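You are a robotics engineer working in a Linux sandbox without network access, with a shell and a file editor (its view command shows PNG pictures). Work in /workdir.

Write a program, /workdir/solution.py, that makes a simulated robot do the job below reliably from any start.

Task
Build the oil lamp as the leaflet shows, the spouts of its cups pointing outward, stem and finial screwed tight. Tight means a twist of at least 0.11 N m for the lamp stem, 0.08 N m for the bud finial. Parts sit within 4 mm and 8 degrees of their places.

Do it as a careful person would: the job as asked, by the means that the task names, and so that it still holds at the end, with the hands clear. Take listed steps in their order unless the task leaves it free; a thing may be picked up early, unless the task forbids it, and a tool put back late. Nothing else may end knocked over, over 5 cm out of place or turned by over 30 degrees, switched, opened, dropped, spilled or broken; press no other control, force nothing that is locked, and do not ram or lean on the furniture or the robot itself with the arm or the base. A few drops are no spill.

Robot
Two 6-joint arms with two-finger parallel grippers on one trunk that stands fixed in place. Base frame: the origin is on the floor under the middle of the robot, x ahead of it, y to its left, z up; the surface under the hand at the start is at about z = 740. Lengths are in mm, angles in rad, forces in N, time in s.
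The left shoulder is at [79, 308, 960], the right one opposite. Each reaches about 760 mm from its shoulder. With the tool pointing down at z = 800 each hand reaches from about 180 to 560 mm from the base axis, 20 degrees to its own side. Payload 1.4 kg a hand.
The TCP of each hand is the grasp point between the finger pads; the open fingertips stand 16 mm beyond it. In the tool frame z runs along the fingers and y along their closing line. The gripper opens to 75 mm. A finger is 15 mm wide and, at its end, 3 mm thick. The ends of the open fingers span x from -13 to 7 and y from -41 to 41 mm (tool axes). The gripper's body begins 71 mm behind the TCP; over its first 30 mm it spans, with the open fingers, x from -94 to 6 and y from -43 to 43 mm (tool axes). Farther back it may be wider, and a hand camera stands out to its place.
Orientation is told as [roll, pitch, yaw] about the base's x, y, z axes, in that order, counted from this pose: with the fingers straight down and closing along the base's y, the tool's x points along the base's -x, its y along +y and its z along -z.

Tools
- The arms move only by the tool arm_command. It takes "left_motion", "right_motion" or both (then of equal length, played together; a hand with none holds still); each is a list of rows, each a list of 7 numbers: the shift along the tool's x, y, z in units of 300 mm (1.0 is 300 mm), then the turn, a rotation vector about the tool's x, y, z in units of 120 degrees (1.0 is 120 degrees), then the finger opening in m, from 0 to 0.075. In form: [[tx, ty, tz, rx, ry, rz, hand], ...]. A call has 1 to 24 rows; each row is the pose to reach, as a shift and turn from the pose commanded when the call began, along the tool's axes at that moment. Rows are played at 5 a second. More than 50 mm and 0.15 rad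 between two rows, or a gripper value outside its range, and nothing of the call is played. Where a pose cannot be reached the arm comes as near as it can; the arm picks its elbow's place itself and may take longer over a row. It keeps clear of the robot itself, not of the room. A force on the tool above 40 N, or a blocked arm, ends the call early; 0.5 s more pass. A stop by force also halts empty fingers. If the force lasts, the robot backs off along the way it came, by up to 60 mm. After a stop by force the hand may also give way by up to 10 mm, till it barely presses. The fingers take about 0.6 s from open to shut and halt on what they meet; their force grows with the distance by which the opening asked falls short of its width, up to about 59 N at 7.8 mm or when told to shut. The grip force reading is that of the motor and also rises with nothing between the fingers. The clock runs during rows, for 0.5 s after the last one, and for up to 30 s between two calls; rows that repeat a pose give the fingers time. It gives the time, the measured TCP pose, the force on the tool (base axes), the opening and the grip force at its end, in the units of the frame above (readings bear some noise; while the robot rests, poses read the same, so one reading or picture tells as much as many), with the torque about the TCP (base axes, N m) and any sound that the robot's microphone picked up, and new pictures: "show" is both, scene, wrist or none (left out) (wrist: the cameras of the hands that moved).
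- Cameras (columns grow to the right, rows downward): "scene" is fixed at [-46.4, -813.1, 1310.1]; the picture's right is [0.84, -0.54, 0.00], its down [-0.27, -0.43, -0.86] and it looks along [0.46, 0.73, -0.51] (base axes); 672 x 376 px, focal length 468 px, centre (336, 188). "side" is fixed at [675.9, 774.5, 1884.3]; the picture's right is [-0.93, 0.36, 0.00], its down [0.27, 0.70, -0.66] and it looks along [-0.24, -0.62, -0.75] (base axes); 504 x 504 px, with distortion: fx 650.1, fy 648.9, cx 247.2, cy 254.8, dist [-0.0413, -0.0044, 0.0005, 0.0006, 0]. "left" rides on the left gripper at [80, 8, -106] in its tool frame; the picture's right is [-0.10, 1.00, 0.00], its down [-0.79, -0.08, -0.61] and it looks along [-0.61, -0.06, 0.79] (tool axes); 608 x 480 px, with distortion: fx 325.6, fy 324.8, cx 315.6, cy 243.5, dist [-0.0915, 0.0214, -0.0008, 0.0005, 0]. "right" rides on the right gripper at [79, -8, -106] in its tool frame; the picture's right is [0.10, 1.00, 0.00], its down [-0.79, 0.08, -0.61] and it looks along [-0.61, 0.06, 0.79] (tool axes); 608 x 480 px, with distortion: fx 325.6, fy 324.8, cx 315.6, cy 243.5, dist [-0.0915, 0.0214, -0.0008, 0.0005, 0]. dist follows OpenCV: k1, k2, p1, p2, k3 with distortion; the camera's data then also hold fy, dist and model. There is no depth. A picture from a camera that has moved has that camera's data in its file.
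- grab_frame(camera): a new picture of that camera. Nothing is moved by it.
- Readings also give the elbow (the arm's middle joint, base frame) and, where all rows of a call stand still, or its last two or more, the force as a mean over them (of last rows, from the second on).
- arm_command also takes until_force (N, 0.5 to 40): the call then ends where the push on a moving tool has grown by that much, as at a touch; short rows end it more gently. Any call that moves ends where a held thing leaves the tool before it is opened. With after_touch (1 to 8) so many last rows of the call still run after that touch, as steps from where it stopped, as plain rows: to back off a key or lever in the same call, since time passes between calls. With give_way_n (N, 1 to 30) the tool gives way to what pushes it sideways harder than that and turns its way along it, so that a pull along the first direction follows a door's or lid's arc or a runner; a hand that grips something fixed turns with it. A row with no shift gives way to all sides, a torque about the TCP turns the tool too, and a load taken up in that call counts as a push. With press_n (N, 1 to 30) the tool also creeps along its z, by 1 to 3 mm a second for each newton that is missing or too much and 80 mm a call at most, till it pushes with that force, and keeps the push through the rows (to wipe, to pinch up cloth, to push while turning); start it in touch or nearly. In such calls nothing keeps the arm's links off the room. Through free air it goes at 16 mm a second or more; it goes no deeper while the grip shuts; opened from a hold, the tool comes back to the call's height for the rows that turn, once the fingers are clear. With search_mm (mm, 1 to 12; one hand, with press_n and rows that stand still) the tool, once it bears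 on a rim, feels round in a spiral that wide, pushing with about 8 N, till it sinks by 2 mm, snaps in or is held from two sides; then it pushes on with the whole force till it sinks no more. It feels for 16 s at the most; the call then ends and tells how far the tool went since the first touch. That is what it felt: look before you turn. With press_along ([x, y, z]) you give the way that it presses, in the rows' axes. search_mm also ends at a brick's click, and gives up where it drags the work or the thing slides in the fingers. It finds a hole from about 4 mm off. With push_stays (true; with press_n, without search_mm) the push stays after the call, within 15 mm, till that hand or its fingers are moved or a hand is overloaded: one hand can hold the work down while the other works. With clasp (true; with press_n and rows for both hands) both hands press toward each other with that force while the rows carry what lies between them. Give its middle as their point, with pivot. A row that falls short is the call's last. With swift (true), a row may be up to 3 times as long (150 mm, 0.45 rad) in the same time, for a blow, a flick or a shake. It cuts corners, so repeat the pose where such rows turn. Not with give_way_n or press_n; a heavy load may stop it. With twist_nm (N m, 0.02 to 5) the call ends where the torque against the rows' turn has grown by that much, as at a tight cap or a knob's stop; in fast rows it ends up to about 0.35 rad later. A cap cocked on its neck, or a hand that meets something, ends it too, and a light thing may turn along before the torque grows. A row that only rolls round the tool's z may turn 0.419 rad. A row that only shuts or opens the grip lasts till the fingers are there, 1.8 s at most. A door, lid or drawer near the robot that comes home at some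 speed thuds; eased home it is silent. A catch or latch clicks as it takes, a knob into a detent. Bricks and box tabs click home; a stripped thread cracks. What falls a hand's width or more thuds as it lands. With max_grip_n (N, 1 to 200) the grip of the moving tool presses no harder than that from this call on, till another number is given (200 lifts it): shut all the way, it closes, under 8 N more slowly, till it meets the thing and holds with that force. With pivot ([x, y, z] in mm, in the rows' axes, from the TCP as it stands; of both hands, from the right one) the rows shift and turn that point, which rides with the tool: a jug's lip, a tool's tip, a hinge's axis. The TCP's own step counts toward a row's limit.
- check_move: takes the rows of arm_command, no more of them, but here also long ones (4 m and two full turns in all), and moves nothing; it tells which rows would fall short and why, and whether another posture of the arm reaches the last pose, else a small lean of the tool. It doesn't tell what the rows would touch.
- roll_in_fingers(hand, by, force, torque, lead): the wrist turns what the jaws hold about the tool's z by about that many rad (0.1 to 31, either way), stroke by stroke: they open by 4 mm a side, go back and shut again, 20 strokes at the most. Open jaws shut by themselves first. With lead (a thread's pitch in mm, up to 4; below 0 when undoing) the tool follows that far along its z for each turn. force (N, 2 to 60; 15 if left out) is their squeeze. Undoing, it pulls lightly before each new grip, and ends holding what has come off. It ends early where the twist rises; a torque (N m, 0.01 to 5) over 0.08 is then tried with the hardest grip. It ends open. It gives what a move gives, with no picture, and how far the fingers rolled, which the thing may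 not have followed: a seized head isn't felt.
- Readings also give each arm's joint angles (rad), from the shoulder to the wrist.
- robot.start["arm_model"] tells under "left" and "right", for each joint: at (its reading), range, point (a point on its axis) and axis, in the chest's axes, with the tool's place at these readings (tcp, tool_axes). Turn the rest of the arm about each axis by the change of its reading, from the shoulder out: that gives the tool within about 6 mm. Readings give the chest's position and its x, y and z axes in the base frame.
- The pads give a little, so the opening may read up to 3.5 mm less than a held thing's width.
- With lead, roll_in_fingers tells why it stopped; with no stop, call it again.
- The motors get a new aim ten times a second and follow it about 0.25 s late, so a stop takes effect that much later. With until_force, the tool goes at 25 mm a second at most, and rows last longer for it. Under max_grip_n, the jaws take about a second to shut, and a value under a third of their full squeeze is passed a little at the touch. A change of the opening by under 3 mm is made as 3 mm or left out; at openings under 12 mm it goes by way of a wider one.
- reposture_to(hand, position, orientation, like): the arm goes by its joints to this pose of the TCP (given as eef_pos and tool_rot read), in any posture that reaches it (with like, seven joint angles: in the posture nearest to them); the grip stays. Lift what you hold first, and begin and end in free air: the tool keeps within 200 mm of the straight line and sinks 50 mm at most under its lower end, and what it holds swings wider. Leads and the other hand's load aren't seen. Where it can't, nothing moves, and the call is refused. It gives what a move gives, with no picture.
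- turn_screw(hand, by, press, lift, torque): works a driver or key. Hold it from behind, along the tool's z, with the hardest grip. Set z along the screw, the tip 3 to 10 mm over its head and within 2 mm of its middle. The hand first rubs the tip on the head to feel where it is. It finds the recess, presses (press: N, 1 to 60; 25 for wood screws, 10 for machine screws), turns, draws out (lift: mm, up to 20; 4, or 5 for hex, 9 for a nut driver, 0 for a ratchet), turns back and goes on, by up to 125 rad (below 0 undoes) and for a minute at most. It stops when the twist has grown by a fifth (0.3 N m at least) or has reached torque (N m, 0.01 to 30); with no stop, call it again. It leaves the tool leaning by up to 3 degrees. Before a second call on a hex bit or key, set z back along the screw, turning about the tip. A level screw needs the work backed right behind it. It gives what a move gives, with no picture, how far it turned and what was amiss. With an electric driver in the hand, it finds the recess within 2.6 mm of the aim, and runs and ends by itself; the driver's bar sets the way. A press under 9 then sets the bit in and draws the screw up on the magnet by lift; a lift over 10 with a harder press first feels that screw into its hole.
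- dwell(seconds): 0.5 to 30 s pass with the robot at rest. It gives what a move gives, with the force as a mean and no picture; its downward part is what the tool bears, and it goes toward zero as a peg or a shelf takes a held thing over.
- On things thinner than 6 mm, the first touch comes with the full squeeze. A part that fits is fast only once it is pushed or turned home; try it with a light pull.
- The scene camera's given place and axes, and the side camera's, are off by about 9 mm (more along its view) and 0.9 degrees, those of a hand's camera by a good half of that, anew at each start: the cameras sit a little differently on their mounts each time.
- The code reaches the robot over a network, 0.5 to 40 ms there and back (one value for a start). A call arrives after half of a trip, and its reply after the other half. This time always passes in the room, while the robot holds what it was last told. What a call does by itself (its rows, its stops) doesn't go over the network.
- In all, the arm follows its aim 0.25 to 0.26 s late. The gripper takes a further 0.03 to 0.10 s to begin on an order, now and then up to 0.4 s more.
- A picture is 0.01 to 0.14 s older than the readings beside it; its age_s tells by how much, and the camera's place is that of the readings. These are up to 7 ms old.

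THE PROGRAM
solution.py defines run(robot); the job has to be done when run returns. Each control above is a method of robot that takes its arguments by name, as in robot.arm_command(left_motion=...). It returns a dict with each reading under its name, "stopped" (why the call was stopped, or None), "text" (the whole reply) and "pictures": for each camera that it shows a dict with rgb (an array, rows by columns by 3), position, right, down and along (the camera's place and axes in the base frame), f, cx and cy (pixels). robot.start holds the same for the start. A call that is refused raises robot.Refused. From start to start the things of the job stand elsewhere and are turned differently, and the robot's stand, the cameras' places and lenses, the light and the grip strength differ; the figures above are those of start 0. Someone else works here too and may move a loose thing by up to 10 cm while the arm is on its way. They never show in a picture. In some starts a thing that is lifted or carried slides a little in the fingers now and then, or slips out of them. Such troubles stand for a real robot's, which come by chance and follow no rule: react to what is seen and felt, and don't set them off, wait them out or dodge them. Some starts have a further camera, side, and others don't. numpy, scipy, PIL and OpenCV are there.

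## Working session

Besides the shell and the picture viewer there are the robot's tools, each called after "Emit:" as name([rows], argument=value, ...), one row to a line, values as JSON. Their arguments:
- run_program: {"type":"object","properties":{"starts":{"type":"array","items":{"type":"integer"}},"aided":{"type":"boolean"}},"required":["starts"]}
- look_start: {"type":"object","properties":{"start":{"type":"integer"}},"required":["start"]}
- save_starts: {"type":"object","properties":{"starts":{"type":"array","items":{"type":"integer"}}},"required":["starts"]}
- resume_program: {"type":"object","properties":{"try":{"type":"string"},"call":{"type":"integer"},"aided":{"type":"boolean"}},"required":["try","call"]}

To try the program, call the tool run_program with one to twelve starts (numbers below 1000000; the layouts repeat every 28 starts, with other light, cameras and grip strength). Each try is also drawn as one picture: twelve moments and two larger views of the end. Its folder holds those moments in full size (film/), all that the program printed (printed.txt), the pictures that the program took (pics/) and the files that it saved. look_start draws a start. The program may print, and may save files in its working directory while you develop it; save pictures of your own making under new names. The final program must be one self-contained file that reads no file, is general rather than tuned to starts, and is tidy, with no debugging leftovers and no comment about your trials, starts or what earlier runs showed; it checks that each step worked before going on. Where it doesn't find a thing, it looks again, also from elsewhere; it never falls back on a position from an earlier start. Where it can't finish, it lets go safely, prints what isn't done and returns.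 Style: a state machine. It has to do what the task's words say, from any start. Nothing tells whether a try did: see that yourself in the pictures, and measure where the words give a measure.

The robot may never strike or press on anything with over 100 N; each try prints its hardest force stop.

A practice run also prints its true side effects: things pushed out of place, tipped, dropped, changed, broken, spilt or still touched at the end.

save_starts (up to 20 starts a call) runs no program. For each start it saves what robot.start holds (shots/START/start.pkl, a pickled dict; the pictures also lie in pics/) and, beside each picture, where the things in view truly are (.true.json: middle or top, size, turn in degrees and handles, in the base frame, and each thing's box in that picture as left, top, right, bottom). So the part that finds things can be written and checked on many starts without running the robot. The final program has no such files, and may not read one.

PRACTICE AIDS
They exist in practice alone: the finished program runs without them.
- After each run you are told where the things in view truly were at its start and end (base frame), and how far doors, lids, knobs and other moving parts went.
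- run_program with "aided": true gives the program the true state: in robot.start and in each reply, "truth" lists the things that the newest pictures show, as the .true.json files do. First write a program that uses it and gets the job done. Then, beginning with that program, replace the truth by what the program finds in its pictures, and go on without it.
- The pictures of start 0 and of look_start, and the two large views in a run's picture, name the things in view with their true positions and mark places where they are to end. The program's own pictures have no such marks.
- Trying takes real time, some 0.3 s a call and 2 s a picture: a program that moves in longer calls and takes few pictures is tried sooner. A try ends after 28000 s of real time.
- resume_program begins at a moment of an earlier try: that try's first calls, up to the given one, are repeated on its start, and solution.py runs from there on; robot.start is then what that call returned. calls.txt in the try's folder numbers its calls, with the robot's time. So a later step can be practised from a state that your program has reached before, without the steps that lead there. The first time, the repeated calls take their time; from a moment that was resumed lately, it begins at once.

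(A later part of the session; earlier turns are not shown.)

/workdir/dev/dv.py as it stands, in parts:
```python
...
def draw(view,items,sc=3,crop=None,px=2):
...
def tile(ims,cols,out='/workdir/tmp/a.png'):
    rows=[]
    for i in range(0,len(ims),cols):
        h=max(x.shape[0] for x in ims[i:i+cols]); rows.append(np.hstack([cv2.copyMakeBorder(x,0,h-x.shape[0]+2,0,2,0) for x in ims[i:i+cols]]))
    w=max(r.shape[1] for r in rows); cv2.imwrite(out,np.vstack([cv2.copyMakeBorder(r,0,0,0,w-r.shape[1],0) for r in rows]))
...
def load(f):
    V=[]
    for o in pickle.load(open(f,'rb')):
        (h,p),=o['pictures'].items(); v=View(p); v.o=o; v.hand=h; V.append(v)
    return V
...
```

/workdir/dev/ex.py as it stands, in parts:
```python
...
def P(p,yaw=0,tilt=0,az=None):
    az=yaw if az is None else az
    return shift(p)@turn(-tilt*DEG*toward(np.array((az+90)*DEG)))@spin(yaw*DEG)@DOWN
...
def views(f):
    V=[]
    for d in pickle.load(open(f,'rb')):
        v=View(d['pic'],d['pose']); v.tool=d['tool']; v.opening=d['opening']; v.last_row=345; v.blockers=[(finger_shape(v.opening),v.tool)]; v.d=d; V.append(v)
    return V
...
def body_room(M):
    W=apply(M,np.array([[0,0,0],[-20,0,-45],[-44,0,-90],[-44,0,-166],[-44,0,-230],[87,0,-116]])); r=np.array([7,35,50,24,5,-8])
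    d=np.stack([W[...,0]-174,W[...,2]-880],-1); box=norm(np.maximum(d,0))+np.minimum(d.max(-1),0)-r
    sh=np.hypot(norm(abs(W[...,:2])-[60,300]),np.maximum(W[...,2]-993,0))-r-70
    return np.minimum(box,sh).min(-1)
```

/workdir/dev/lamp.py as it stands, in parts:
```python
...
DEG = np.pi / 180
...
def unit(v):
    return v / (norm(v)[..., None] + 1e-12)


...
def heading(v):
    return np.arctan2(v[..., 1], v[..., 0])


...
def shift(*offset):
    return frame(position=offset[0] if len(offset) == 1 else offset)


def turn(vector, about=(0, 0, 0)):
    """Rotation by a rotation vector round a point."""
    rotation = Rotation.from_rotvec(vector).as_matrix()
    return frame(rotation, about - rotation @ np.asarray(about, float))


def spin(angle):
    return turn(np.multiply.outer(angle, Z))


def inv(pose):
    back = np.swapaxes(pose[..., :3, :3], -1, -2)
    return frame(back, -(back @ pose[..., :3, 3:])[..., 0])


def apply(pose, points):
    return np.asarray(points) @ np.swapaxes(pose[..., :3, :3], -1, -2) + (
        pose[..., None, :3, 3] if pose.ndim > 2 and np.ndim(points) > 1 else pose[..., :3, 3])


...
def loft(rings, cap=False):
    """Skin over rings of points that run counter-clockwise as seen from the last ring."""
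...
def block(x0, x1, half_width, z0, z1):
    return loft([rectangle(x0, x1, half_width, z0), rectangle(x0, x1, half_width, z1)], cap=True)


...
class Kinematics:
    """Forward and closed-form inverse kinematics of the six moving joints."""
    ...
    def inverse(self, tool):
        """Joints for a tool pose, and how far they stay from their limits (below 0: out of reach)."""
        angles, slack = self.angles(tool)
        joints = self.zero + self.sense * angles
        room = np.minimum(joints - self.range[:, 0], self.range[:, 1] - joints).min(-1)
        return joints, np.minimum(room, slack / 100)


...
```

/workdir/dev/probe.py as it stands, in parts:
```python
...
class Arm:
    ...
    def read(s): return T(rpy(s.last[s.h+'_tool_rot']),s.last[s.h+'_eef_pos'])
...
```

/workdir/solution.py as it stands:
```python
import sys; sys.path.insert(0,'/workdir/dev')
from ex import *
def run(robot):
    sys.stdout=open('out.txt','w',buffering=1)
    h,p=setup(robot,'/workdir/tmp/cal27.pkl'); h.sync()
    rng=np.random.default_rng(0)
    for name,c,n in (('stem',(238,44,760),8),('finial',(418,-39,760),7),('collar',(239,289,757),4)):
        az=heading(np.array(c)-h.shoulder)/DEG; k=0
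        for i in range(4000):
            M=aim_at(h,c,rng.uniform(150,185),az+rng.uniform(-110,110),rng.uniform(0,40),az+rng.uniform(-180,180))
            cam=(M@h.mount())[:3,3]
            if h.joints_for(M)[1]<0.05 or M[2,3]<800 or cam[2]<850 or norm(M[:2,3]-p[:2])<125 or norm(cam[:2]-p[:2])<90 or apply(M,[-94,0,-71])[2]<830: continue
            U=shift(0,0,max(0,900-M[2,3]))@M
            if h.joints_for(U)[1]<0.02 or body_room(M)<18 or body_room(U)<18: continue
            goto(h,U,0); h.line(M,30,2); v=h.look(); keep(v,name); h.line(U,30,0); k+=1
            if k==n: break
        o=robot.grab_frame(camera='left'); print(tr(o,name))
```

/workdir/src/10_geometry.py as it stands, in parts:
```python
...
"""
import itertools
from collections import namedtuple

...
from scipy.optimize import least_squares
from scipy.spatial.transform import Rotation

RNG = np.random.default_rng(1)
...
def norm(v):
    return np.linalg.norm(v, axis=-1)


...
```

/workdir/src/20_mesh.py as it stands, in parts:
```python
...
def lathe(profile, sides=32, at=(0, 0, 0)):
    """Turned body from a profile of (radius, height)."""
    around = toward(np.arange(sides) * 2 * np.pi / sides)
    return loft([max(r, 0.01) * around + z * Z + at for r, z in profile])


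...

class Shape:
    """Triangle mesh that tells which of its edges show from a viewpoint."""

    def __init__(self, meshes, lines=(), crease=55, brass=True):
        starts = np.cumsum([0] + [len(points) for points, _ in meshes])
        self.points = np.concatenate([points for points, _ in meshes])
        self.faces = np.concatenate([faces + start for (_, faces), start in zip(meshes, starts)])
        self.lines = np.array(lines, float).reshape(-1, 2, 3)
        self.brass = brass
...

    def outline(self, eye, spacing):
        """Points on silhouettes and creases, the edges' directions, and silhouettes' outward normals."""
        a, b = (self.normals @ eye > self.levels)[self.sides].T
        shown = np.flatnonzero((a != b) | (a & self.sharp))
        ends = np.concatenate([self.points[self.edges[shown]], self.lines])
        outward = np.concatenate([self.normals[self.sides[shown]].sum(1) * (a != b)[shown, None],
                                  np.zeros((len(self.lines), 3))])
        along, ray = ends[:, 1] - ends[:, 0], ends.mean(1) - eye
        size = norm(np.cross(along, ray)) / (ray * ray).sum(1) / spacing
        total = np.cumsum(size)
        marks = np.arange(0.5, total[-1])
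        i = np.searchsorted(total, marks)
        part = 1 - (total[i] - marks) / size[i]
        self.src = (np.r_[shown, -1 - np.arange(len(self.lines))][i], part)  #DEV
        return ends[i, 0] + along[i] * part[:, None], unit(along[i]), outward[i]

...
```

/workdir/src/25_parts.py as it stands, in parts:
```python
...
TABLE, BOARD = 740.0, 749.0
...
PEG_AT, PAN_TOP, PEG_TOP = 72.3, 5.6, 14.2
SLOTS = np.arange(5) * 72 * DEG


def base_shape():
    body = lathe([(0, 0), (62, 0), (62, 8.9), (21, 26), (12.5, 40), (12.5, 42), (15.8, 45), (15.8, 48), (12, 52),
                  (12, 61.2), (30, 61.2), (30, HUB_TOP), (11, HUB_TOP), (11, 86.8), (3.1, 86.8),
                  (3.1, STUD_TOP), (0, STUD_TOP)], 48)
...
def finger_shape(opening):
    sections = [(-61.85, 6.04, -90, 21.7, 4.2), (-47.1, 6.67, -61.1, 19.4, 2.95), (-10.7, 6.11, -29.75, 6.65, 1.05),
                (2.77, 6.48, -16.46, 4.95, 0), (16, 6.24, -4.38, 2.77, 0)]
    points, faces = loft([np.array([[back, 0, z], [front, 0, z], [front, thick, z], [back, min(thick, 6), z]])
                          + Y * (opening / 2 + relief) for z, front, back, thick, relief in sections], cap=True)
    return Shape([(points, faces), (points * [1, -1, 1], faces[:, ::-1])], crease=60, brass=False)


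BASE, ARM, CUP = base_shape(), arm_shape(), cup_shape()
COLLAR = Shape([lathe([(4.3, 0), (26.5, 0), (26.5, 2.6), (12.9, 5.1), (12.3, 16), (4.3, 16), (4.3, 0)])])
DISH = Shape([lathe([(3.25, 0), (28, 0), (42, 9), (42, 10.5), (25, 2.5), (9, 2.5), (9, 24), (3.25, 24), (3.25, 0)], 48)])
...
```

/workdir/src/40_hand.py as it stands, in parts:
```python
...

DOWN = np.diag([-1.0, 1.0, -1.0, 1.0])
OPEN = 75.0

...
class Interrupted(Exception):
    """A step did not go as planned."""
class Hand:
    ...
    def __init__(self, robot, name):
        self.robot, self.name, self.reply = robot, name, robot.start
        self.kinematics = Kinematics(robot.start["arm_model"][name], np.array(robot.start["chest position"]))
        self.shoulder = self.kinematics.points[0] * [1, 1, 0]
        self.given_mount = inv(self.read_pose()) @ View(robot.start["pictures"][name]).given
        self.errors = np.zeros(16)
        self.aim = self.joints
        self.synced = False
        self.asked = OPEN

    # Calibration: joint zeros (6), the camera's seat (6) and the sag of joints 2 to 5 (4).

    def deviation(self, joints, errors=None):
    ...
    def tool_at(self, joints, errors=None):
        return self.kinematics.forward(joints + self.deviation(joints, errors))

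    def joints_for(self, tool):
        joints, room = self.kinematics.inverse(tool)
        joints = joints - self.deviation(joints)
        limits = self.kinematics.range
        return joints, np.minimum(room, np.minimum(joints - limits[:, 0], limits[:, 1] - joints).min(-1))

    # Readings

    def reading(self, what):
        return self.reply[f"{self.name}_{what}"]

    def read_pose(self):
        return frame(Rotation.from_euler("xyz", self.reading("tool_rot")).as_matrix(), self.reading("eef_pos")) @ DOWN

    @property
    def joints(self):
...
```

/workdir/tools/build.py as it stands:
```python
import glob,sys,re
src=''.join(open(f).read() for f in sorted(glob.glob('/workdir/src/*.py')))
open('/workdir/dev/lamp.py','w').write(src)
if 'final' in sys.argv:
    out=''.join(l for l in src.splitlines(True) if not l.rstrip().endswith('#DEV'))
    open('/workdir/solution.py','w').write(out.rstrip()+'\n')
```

View /workdir/tmp/a.png

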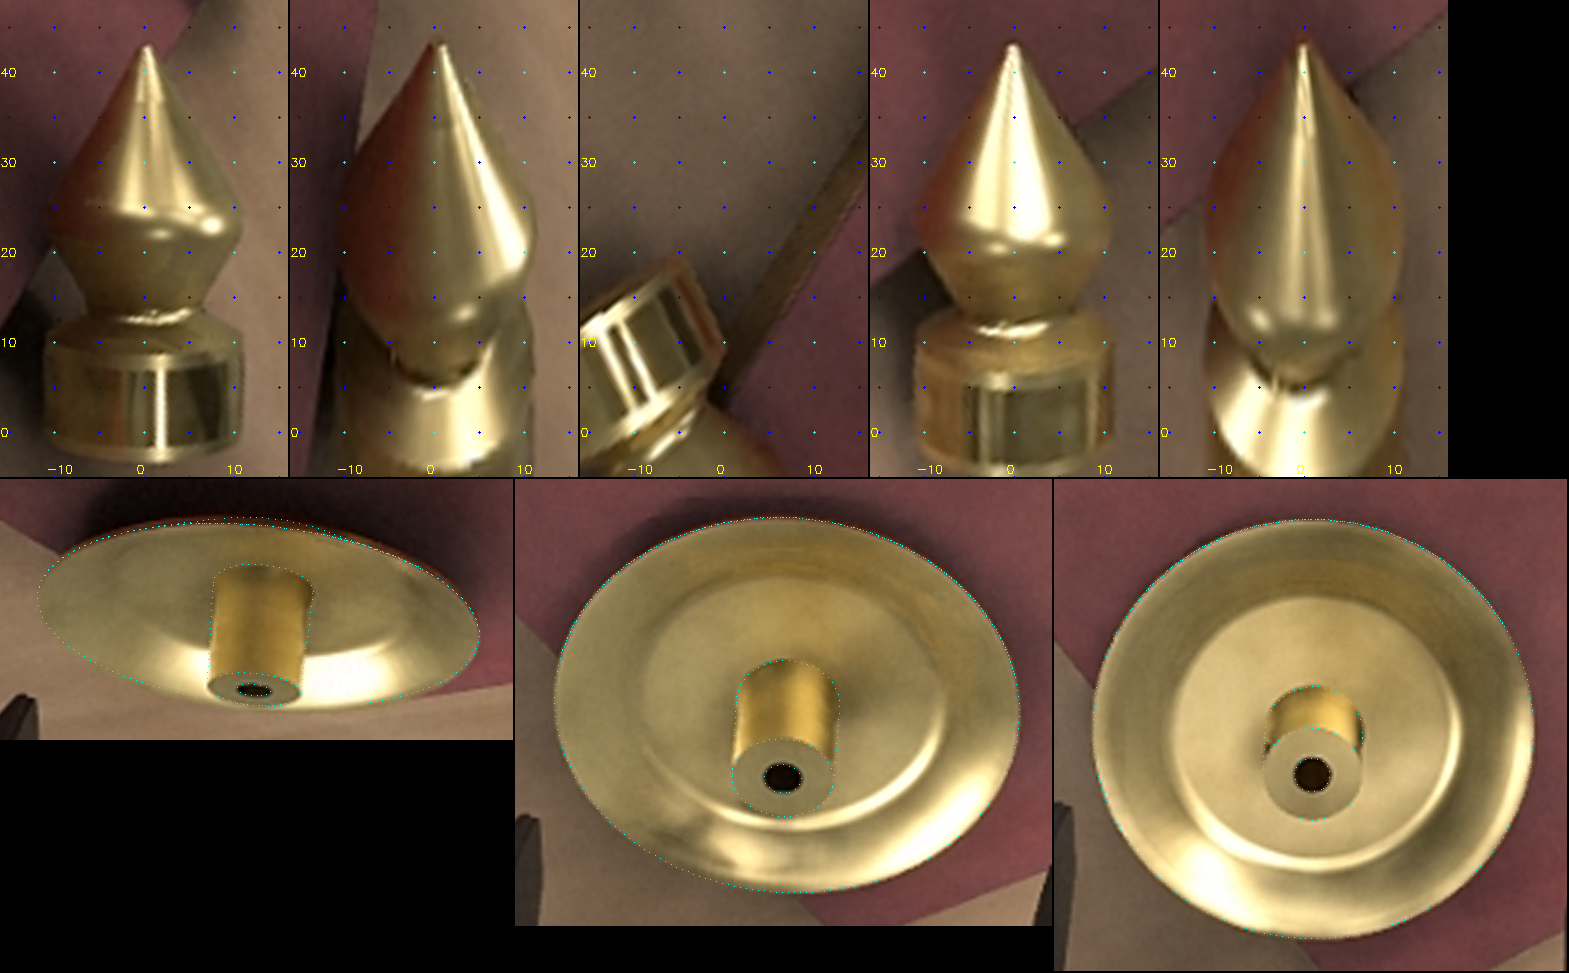

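```bash
cd /workdir; python - <<'EOF'
import re
s=open('src/25_parts.py').read()
i=s.index('COLLAR = Shape(')
s=s[:i]+'''COLLAR = Shape([lathe([(4.3, 0), (26.5, 0), (26.5, 2.7), (13, 5.4), (12.3, 16), (4.3, 16), (4.3, 0)])])
DISH = Shape([lathe([(3.25, 0), (24, 0), (42, 10.7), (42, 12.6), (25, 2.9), (9.4, 2.9), (9, 24), (3.25, 24),
                     (3.25, 0)], 48)])
STEM = Shape([lathe([(0, 0), (12.9, 0), (12.9, 14.1), (8, 17.7), (11.8, 28), (11.8, 30.3), (6.9, 46.1), (6.8, 51.1),
                     (10.9, 54), (10.9, 57.2), (2.6, 57.2), (2.6, 89.5), (0, 90)], 24)])
FINIAL = Shape([lathe([(0, 0), (11, 0), (11, 10.9), (6.4, 13.2), (6.4, 14.6), (10.8, 22.3), (10.8, 25.2), (0.3, 43),
                       (0, 43)], 24)])

'''
open('src/25_parts.py','w').write(s)
s=open('src/20_mesh.py').read()
s=s.replace('''    def outline(self, eye, spacing):''','''    @functools.cached_property
    def skin(self):
        """Points about 4 mm apart all over the surface."""
        corners = self.points[self.faces]
        area = norm(np.cross(corners[:, 1] - corners[:, 0], corners[:, 2] - corners[:, 0]))
        faces = RNG.choice(len(area), int(area.sum() / 4), p=area / area.sum())
        points = np.r_[self.points, (RNG.dirichlet([1, 1, 1], len(faces))[..., None] * corners[faces]).sum(1)]
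        return thinned(points, 4)

    def outline(self, eye, spacing):''')
s=s.replace('''class Shape:''','''def thinned(points, spacing):
    return points[np.unique(np.round(points / spacing), axis=0, return_index=True)[1]]


class Shape:''')
open('src/20_mesh.py','w').write(s)
s=open('src/10_geometry.py').read()
s=s.replace('import itertools\n','import functools\nimport itertools\n').replace('from scipy.spatial.transform','from scipy.spatial import cKDTree\nfrom scipy.spatial.transform')
open('src/10_geometry.py','w').write(s)
EOF
python tools/build.py; cat > tmp/t22.py <<'EOF'
import sys; sys.path.insert(0,'/workdir/dev')
from ex import *
st=pickle.load(open('shots/27/start.pkl','rb')); K=Kinematics(st['arm_model']['left'],np.array(st['chest position']))
# radial ranges for tool yaw (rel. azimuth) and pitch at z=770
rs=np.arange(180,720,10)
for pitch in (-45,-40,-30,-15,0,15,30,45,50,55):
    row=[]
    for yaw in (-115,-90,-60,-30,0,30,60,90,115,140):
        M=np.array([P([60+r*np.cos(-.4),300+r*np.sin(-.4),770],yaw-23,pitch) for r in rs]); ok=(K.inverse(M)[1]>.03)&(body_room(M)>5)
        row.append(f'{rs[ok].min()}-{rs[ok].max()}' if ok.any() else '   -   ')
    print(f'{pitch:4}',*row)
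import time; t=time.time(); print([len(s.skin) for s in (BASE,ARM,CUP,DISH,STEM,FINIAL,COLLAR)],time.time()-t)
EOF
python tmp/t22.py
```

```text
 -45 280-590 230-480 180-360 180-290 180-270 180-290 180-360 180-480 190-590 240-270
 -40 270-580 230-490 180-380 180-310 180-290 180-310 180-380 180-490 190-580 230-260
 -30 260-580 220-500 180-420 180-360 180-340 180-360 180-420 180-500 190-580 230-240
 -15 240-560 220-520 180-470 180-430 180-420 180-430 180-470 180-520 190-560    -   
   0 220-540 210-520 180-500 180-490 180-480 180-490 180-500 180-520 190-540    -   
  15 200-520 200-530 190-540 200-540 240-550 250-540 220-540 180-530 190-520    -   
  30    -    190-520 190-570 210-600 260-610 270-600 240-570 190-520    -       -   
  45    -    250-510 190-590 230-650 270-670 280-650 250-590 250-510    -       -   
  50    -    320-500 190-600 240-660 270-680 280-660 250-600 320-500    -       -   
  55    -    400-490 190-610 250-680 290-700 280-680 250-610 400-490    -       -   
[2832, 355, 399, 834, 419, 233, 426] 0.03824472427368164
```

```bash
cd /workdir; cat > src/27_kinds.py <<'EOF'

DOWN = np.diag([-1.0, 1.0, -1.0, 1.0])
ROLLS = np.arange(-180, 180, 15) * DEG


def hold(point, pitch, beyond):
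    """Tool pose in a part's frame: the fingertips reach so far beyond the point; pitch lowers the camera."""
    return shift(point) @ turn(-pitch * DEG * Y) @ DOWN @ shift(1.5, 0, beyond - 16)


def holds_above(point, drop, pitches):
    """Holds whose lowest fingertip corner stays that far under the point."""
    return [(hold(point, p, min(drop, (drop - 6.3 * abs(np.sin(p * DEG))) / np.cos(p * DEG))), (p / 30) ** 2)
            for p in pitches]


def holds_across(point):
    """Holds for a part that may lie on its side."""
    return [(hold(point, side * p, 6.5), 0.3) for p in (20, 42, 45, 48, 70, 90, 110) for side in (1, -1)]


class Kind:
    """A kind of part, with the holds (pose, cost) that the fingers can take on it.

    Rolls are the turns of a hold round the part's axis, with their costs. A threaded part is
    screwed on with its first hold.
    """

    def __init__(self, name, shape, width, holds, rolls=None, count=1, threaded=False):
        self.name, self.shape, self.width, self.count, self.threaded = name, shape, width, count, threaded
        self.holds, self.hold_costs = map(np.array, zip(*holds))
        self.round = rolls is None
        self.rolls, self.roll_costs = (ROLLS, 0 * ROLLS) if self.round else map(np.array, rolls)
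        self.grasps = spin(self.rolls)[None] @ self.holds[:, None]
        self.balls = np.insert(thinned(shape.skin, 10), 3, 4, axis=1)


PITCHES = (0, 5, 10, 15, 20, 25, 30, 38, -10, -20)
BASES = Kind("base", BASE, 60, holds_above((0, 0, 70), 8, PITCHES))
ARMS = Kind("arm", ARM, 8.2, holds_above((5.5, 0, 6), 4.5, PITCHES), ([0.0], [0.0]), count=5)
COLLARS = Kind("collar", COLLAR, 25, holds_above((0, 0, 14), 7.5, PITCHES))
CUPS = Kind("cup", CUP, 42, holds_above((0, 0, 24), 11, PITCHES + (-30, -38)),
            (ROLLS, 0.3 * np.sin(ROLLS) ** 2 + 12 * np.sin(ROLLS) ** 8), count=5)
DISHES = Kind("dish", DISH, 18.3, holds_above((0, 0, 18), 11, PITCHES))
STEMS = Kind("stem", STEM, 23.6, [(hold((0, 0, 29), 0, 10), 0)] + holds_across((0, 0, 29)), threaded=True)
FINIALS = Kind("finial", FINIAL, 22, [(hold((0, 0, 17), 0, 13), 0)] + holds_across((0, 0, 21)), threaded=True)
LOOSE_KINDS = (COLLARS, STEMS, CUPS, DISHES, FINIALS, ARMS)


def gripper_balls(opening):
    """Balls (x, y, z, radius) that fill the gripper, its camera and the wrist."""
    balls = []
    for z in (14, 8, 1, -8, -19, -32, -47, -58):
        _, front, back, thick, relief = (np.interp(z, FINGER[:, 0], column) for column in FINGER.T)
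        radius = max(thick / 2, 2)
        count = int((front - back) / (2 * radius + 4)) + 1
        for x, r in np.linspace([front - radius, radius], [back + min(radius, 4), min(radius, 4)], count + 1):
            balls += [(x, side * (opening / 2 + relief + r), z, r) for side in (1, -1)]
    balls += [(x, y, -87, 20) for x in (-76, -44, -12) for y in (-36, 0, 36)]
    balls += [(-44, 0, -125, 36), (-44, 0, -180, 38), (-44, 0, -235, 50), (15, 0, -120, 14), (48, 0, -120, 14),
              (87, 0, -116, 21)]
    return np.array(balls)

EOF
python - <<'EOF'
s=open('/workdir/src/25_parts.py').read()
s=s.replace('''SLOTS = np.arange(5) * 72 * DEG
''','''SLOTS = np.arange(5) * 72 * DEG

# Sections of a finger: z, front x, back x, thickness, and how far it stands back from the pad.
FINGER = np.array([(-61.85, 6.04, -90, 21.7, 4.2), (-47.1, 6.67, -61.1, 19.4, 2.95), (-10.7, 6.11, -29.75, 6.65, 1.05),
                   (2.77, 6.48, -16.46, 4.95, 0), (16, 6.24, -4.38, 2.77, 0)])
''')
i=s.index('    sections = [(-61.85'); j=s.index('    points, faces = loft([np.array([[back')
s=s[:i]+s[j:].replace('in sections]','in FINGER]')
open('/workdir/src/25_parts.py','w').write(s)
s=open('/workdir/src/40_hand.py').read()
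s=s.replace('DOWN = np.diag([-1.0, 1.0, -1.0, 1.0])\n','')
s=s.replace('''        self.asked = OPEN

''','''        self.asked = OPEN
        self.part, self.held = None, None

''',1)
s=s.replace('''    # Readings
''','''    def strain(self, tools):
        """Cost of tool poses near the joints' limits or the robot's stand; infinite beyond them."""
        room = self.joints_for(tools)[1]
        balls = apply(tools, [[0, 0, 0], [-20, 0, -45], [-44, 0, -90], [-44, 0, -166], [-44, 0, -230], [87, 0, -116]])
        over = balls[..., [0, 2]] - [174, 880]
        stand = norm(np.maximum(over, 0)) + np.minimum(over.max(-1), 0)
        shoulder = np.hypot(norm((balls - self.shoulder)[..., :2]), np.maximum(balls[..., 2] - 993, 0)) - 70
        gap = (np.minimum(stand, shoulder) - [7, 35, 50, 24, 5, -8]).min(-1)
        cost = np.maximum(1 - room / 0.25, 0) ** 2 + 2 * np.maximum(1 - gap / 35, 0) ** 2
        return np.where((room > 0.03) & (gap > 0), cost, np.inf)

    # Readings
''')
open('/workdir/src/40_hand.py','w').write(s)
EOF
cat > src/50_bench.py <<'EOF'

# ---------------------------------------------------------------------------------------------
# What stands where, and how a hand keeps clear of it
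# ---------------------------------------------------------------------------------------------

BOARD_HALF = np.array([160.0, 370.0])
RACK = Shape([block(-13, 11, 110, 0, 36)], brass=False), shift(0, 250, 0)
RACK_SEATS = [shift(-1, 166 + 42 * k, 36) @ turn(2 * DEG * Y) for k in range(5)]


class Part:
    """A part with its pose: in the base frame while it is loose, in the lamp's once it is fitted."""

    def __init__(self, kind, pose):
        self.kind, self.pose = kind, pose

    @property
    def middle(self):
        return apply(self.pose, self.kind.shape.centre)


class Bench:
    """The board, the lamp, the loose parts and whatever else is in the way."""

    def __init__(self):
        self.board = None
        self.lamp = None
        self.fitted, self.loose = [], []
        self.clutter = np.zeros((0, 3))

    def on_board(self, points, margin=0):
        return (abs(apply(inv(self.board), points)[..., :2]) < BOARD_HALF - margin).all(-1)

    def floor(self, points):
        return np.where(self.on_board(points, -2), BOARD, TABLE)

    def lamp_shapes(self):
        return [(BASE, self.lamp.pose)] + [(part.kind.shape, self.lamp.pose @ part.pose) for part in self.fitted]

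    def obstacles(self, *without):
        shapes = [(RACK[0], self.board @ RACK[1])] + ([] if self.lamp in without else self.lamp_shapes())
        shapes += [(part.kind.shape, part.pose) for part in self.loose if part not in without]
        return Obstacles(np.concatenate([self.clutter] + [apply(pose, shape.skin) for shape, pose in shapes]), self.floor)


class Obstacles:
    def __init__(self, points, floor):
        self.tree, self.floor, self.top = cKDTree(points), floor, points[:, 2].max()

    def clearance(self, poses, balls, enough=25):
        """Least gap between balls that ride with each pose and anything else."""
        centres = apply(poses.reshape(-1, 4, 4), balls[:, :3])
        gaps = centres[..., 2] - self.floor(centres)
        for group in (balls[:, 3] < 12, balls[:, 3] >= 12):
            if group.any():
                near = self.tree.query(centres[:, group], distance_upper_bound=balls[group, 3].max() + enough)[0]
                gaps[:, group] = np.minimum(gaps[:, group], near)
        return np.minimum((gaps - balls[:, 3]).min(1), enough).reshape(poses.shape[:-2])


def hand_balls(hand):
    """Balls that fill a hand and the part that it holds."""
    balls = gripper_balls(hand.reading("opening") if hand.part else max(hand.asked, hand.reading("opening")))
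    if hand.part:
        load = hand.part.kind.balls
        balls = np.r_[balls, np.c_[apply(hand.held, load[:, :3]), load[:, 3]]]
    return balls


def effort(hand, tools, opening, obstacles, lift=30):
    """Cost of working at these tool poses, which are reached from behind and left upward."""
    shape, tools = tools.shape[:-2], tools.reshape(-1, 4, 4)
    costs = np.where((abs(tools[:, 2, 1]) < 0.2) & (tools[:, 2, 2] < -0.5), 0.0, np.inf)
    balls = gripper_balls(opening)
    for poses, weight in ((tools, 1), (tools @ shift(0, 0, -40), 0.3), (shift(0, 0, lift) @ tools, 0.3)):
        left = np.isfinite(costs)
        if left.any():
            costs[left] += weight * hand.strain(poses[left])
    for poses, group, wanted in ((tools, balls[:, 2] < -10, 12), (tools, balls[:, 2] >= -10, 3),
                                 (tools @ shift(0, 0, -30), slice(None), 8)):
        left = np.isfinite(costs)
        if left.any():
            gaps = obstacles.clearance(poses[left], balls[group], wanted)
            costs[left] += np.where(gaps > -3, 2 * (1 - gaps / wanted) ** 2, np.inf)
    return costs.reshape(shape)


def route(hand, goal, obstacles):
    """Joint angles that lead to a tool pose round the obstacles, by way of raised and drawn-in poses."""
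    balls = hand_balls(hand)
    ends = np.array([hand.tool, goal])

    def ways(pose):
        inward = unit((hand.shoulder - pose[:3, 3]) * [1, 1, 0])
        poses = shift(np.array([up * Z + back * inward for up in (0, 25, 55, 100, 150, 210)
                                for back in (0, 50, 110, 180, -60)])) @ pose
        return hand.joints_for(poses[np.r_[True, np.isfinite(hand.strain(poses[1:]))]])[0]

    def length(a, b):
        return norm((a - b) * [400, 400, 300, 150, 100, 30])

    leaving, coming = ways(ends[0]), ways(ends[1])
    at_ends = obstacles.clearance(ends, balls)

    @functools.cache
    def free(a, b, margin):
        tools = hand.tool_at(np.linspace(a, b, int(length(np.array(a), b) / 12) + 3))
        away = norm(apply(tools, balls[::12, :3])[:, None] - apply(ends, balls[::12, :3])).max(-1)
        wanted = np.minimum(margin, (at_ends - 2 + 0.25 * away).min(1))
        return (np.isfinite(hand.strain(tools)) | (away.min(1) < 25)).all() and (
            obstacles.clearance(tools, balls) >= wanted).all()

    total = length(leaving[0], leaving)[:, None] + length(leaving[:, None], coming) + length(coming, coming[0])
    for margin in (22, 12):
        for i, j in zip(*np.unravel_index(np.argsort(total, None, kind="stable"), total.shape)):
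            start, first, second, end = map(tuple, (leaving[0], leaving[i], coming[j], coming[0]))
            if free(start, first, margin) and free(second, end, margin) and free(first, second, margin):
                return np.array([first] * (2 * int(i > 0)) + [second] * (2 * int(j > 0)) + [end])
    raise Interrupted("no free way for the arm")

EOF
python tools/build.py; cat > tmp/t23.py <<'EOF'
import sys; sys.path.insert(0,'/workdir/dev')
from ex import *
b=gripper_balls(30); print(len(b)); print(b[::2][:32])
V=views('runs/021_start27/views.pkl')+views('data/v24.pkl')
B=V[3].d['items'][1][1]; board=shift(B[0,3]-10,B[1,3],749)@spin(heading(B[:3,0]))
tile([draw(V[i],[(RACK[0],board@RACK[1])]+[(ARM,board@M) for M in RACK_SEATS[1:]],2,None,3) for i in (3,12,13,14)],2)
EOF
python tmp/t23.py
```

```text
85
[[  4.28  17.    14.     2.  ]
 [  0.04  17.    14.     2.  ]
 [ -4.21  17.    14.     2.  ]
 [  4.34  17.04   8.     2.04]
 [ -0.32  17.04   8.     2.04]
 [ -4.98  17.04   8.     2.04]
 [ -9.64  17.04   8.     2.04]
 [  3.84  17.72   1.     2.59]
 [ -2.64  17.72   1.     2.59]
 [ -9.13  17.72   1.     2.59]
 [-15.62  17.72   1.     2.59]
 [  3.03  18.99  -8.     3.15]
 [ -3.71  18.99  -8.     3.15]
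 [-10.45  18.99  -8.     3.15]
 [-17.19  18.99  -8.     3.15]
 [-23.93  18.99  -8.     3.15]
 [  1.46  21.26 -19.     4.78]
 [ -7.13  21.07 -19.     4.58]
 [-15.72  20.87 -19.     4.39]
 [-24.31  20.68 -19.     4.19]
 [-32.9   20.48 -19.     4.  ]
 [ -0.62  24.22 -32.     7.06]
 [-11.49  23.45 -32.     6.29]
 [-22.36  22.69 -32.     5.53]
 [-33.23  21.93 -32.     4.76]
 [-44.09  21.16 -32.     4.  ]
 [ -3.01  27.63 -47.     9.68]
 [-21.01  25.73 -47.     7.79]
 [-39.01  23.84 -47.     5.89]
 [-57.01  21.94 -47.     4.  ]
 [ -4.35  29.42 -58.    10.55]
 [-22.87  27.79 -58.     8.91]]
```

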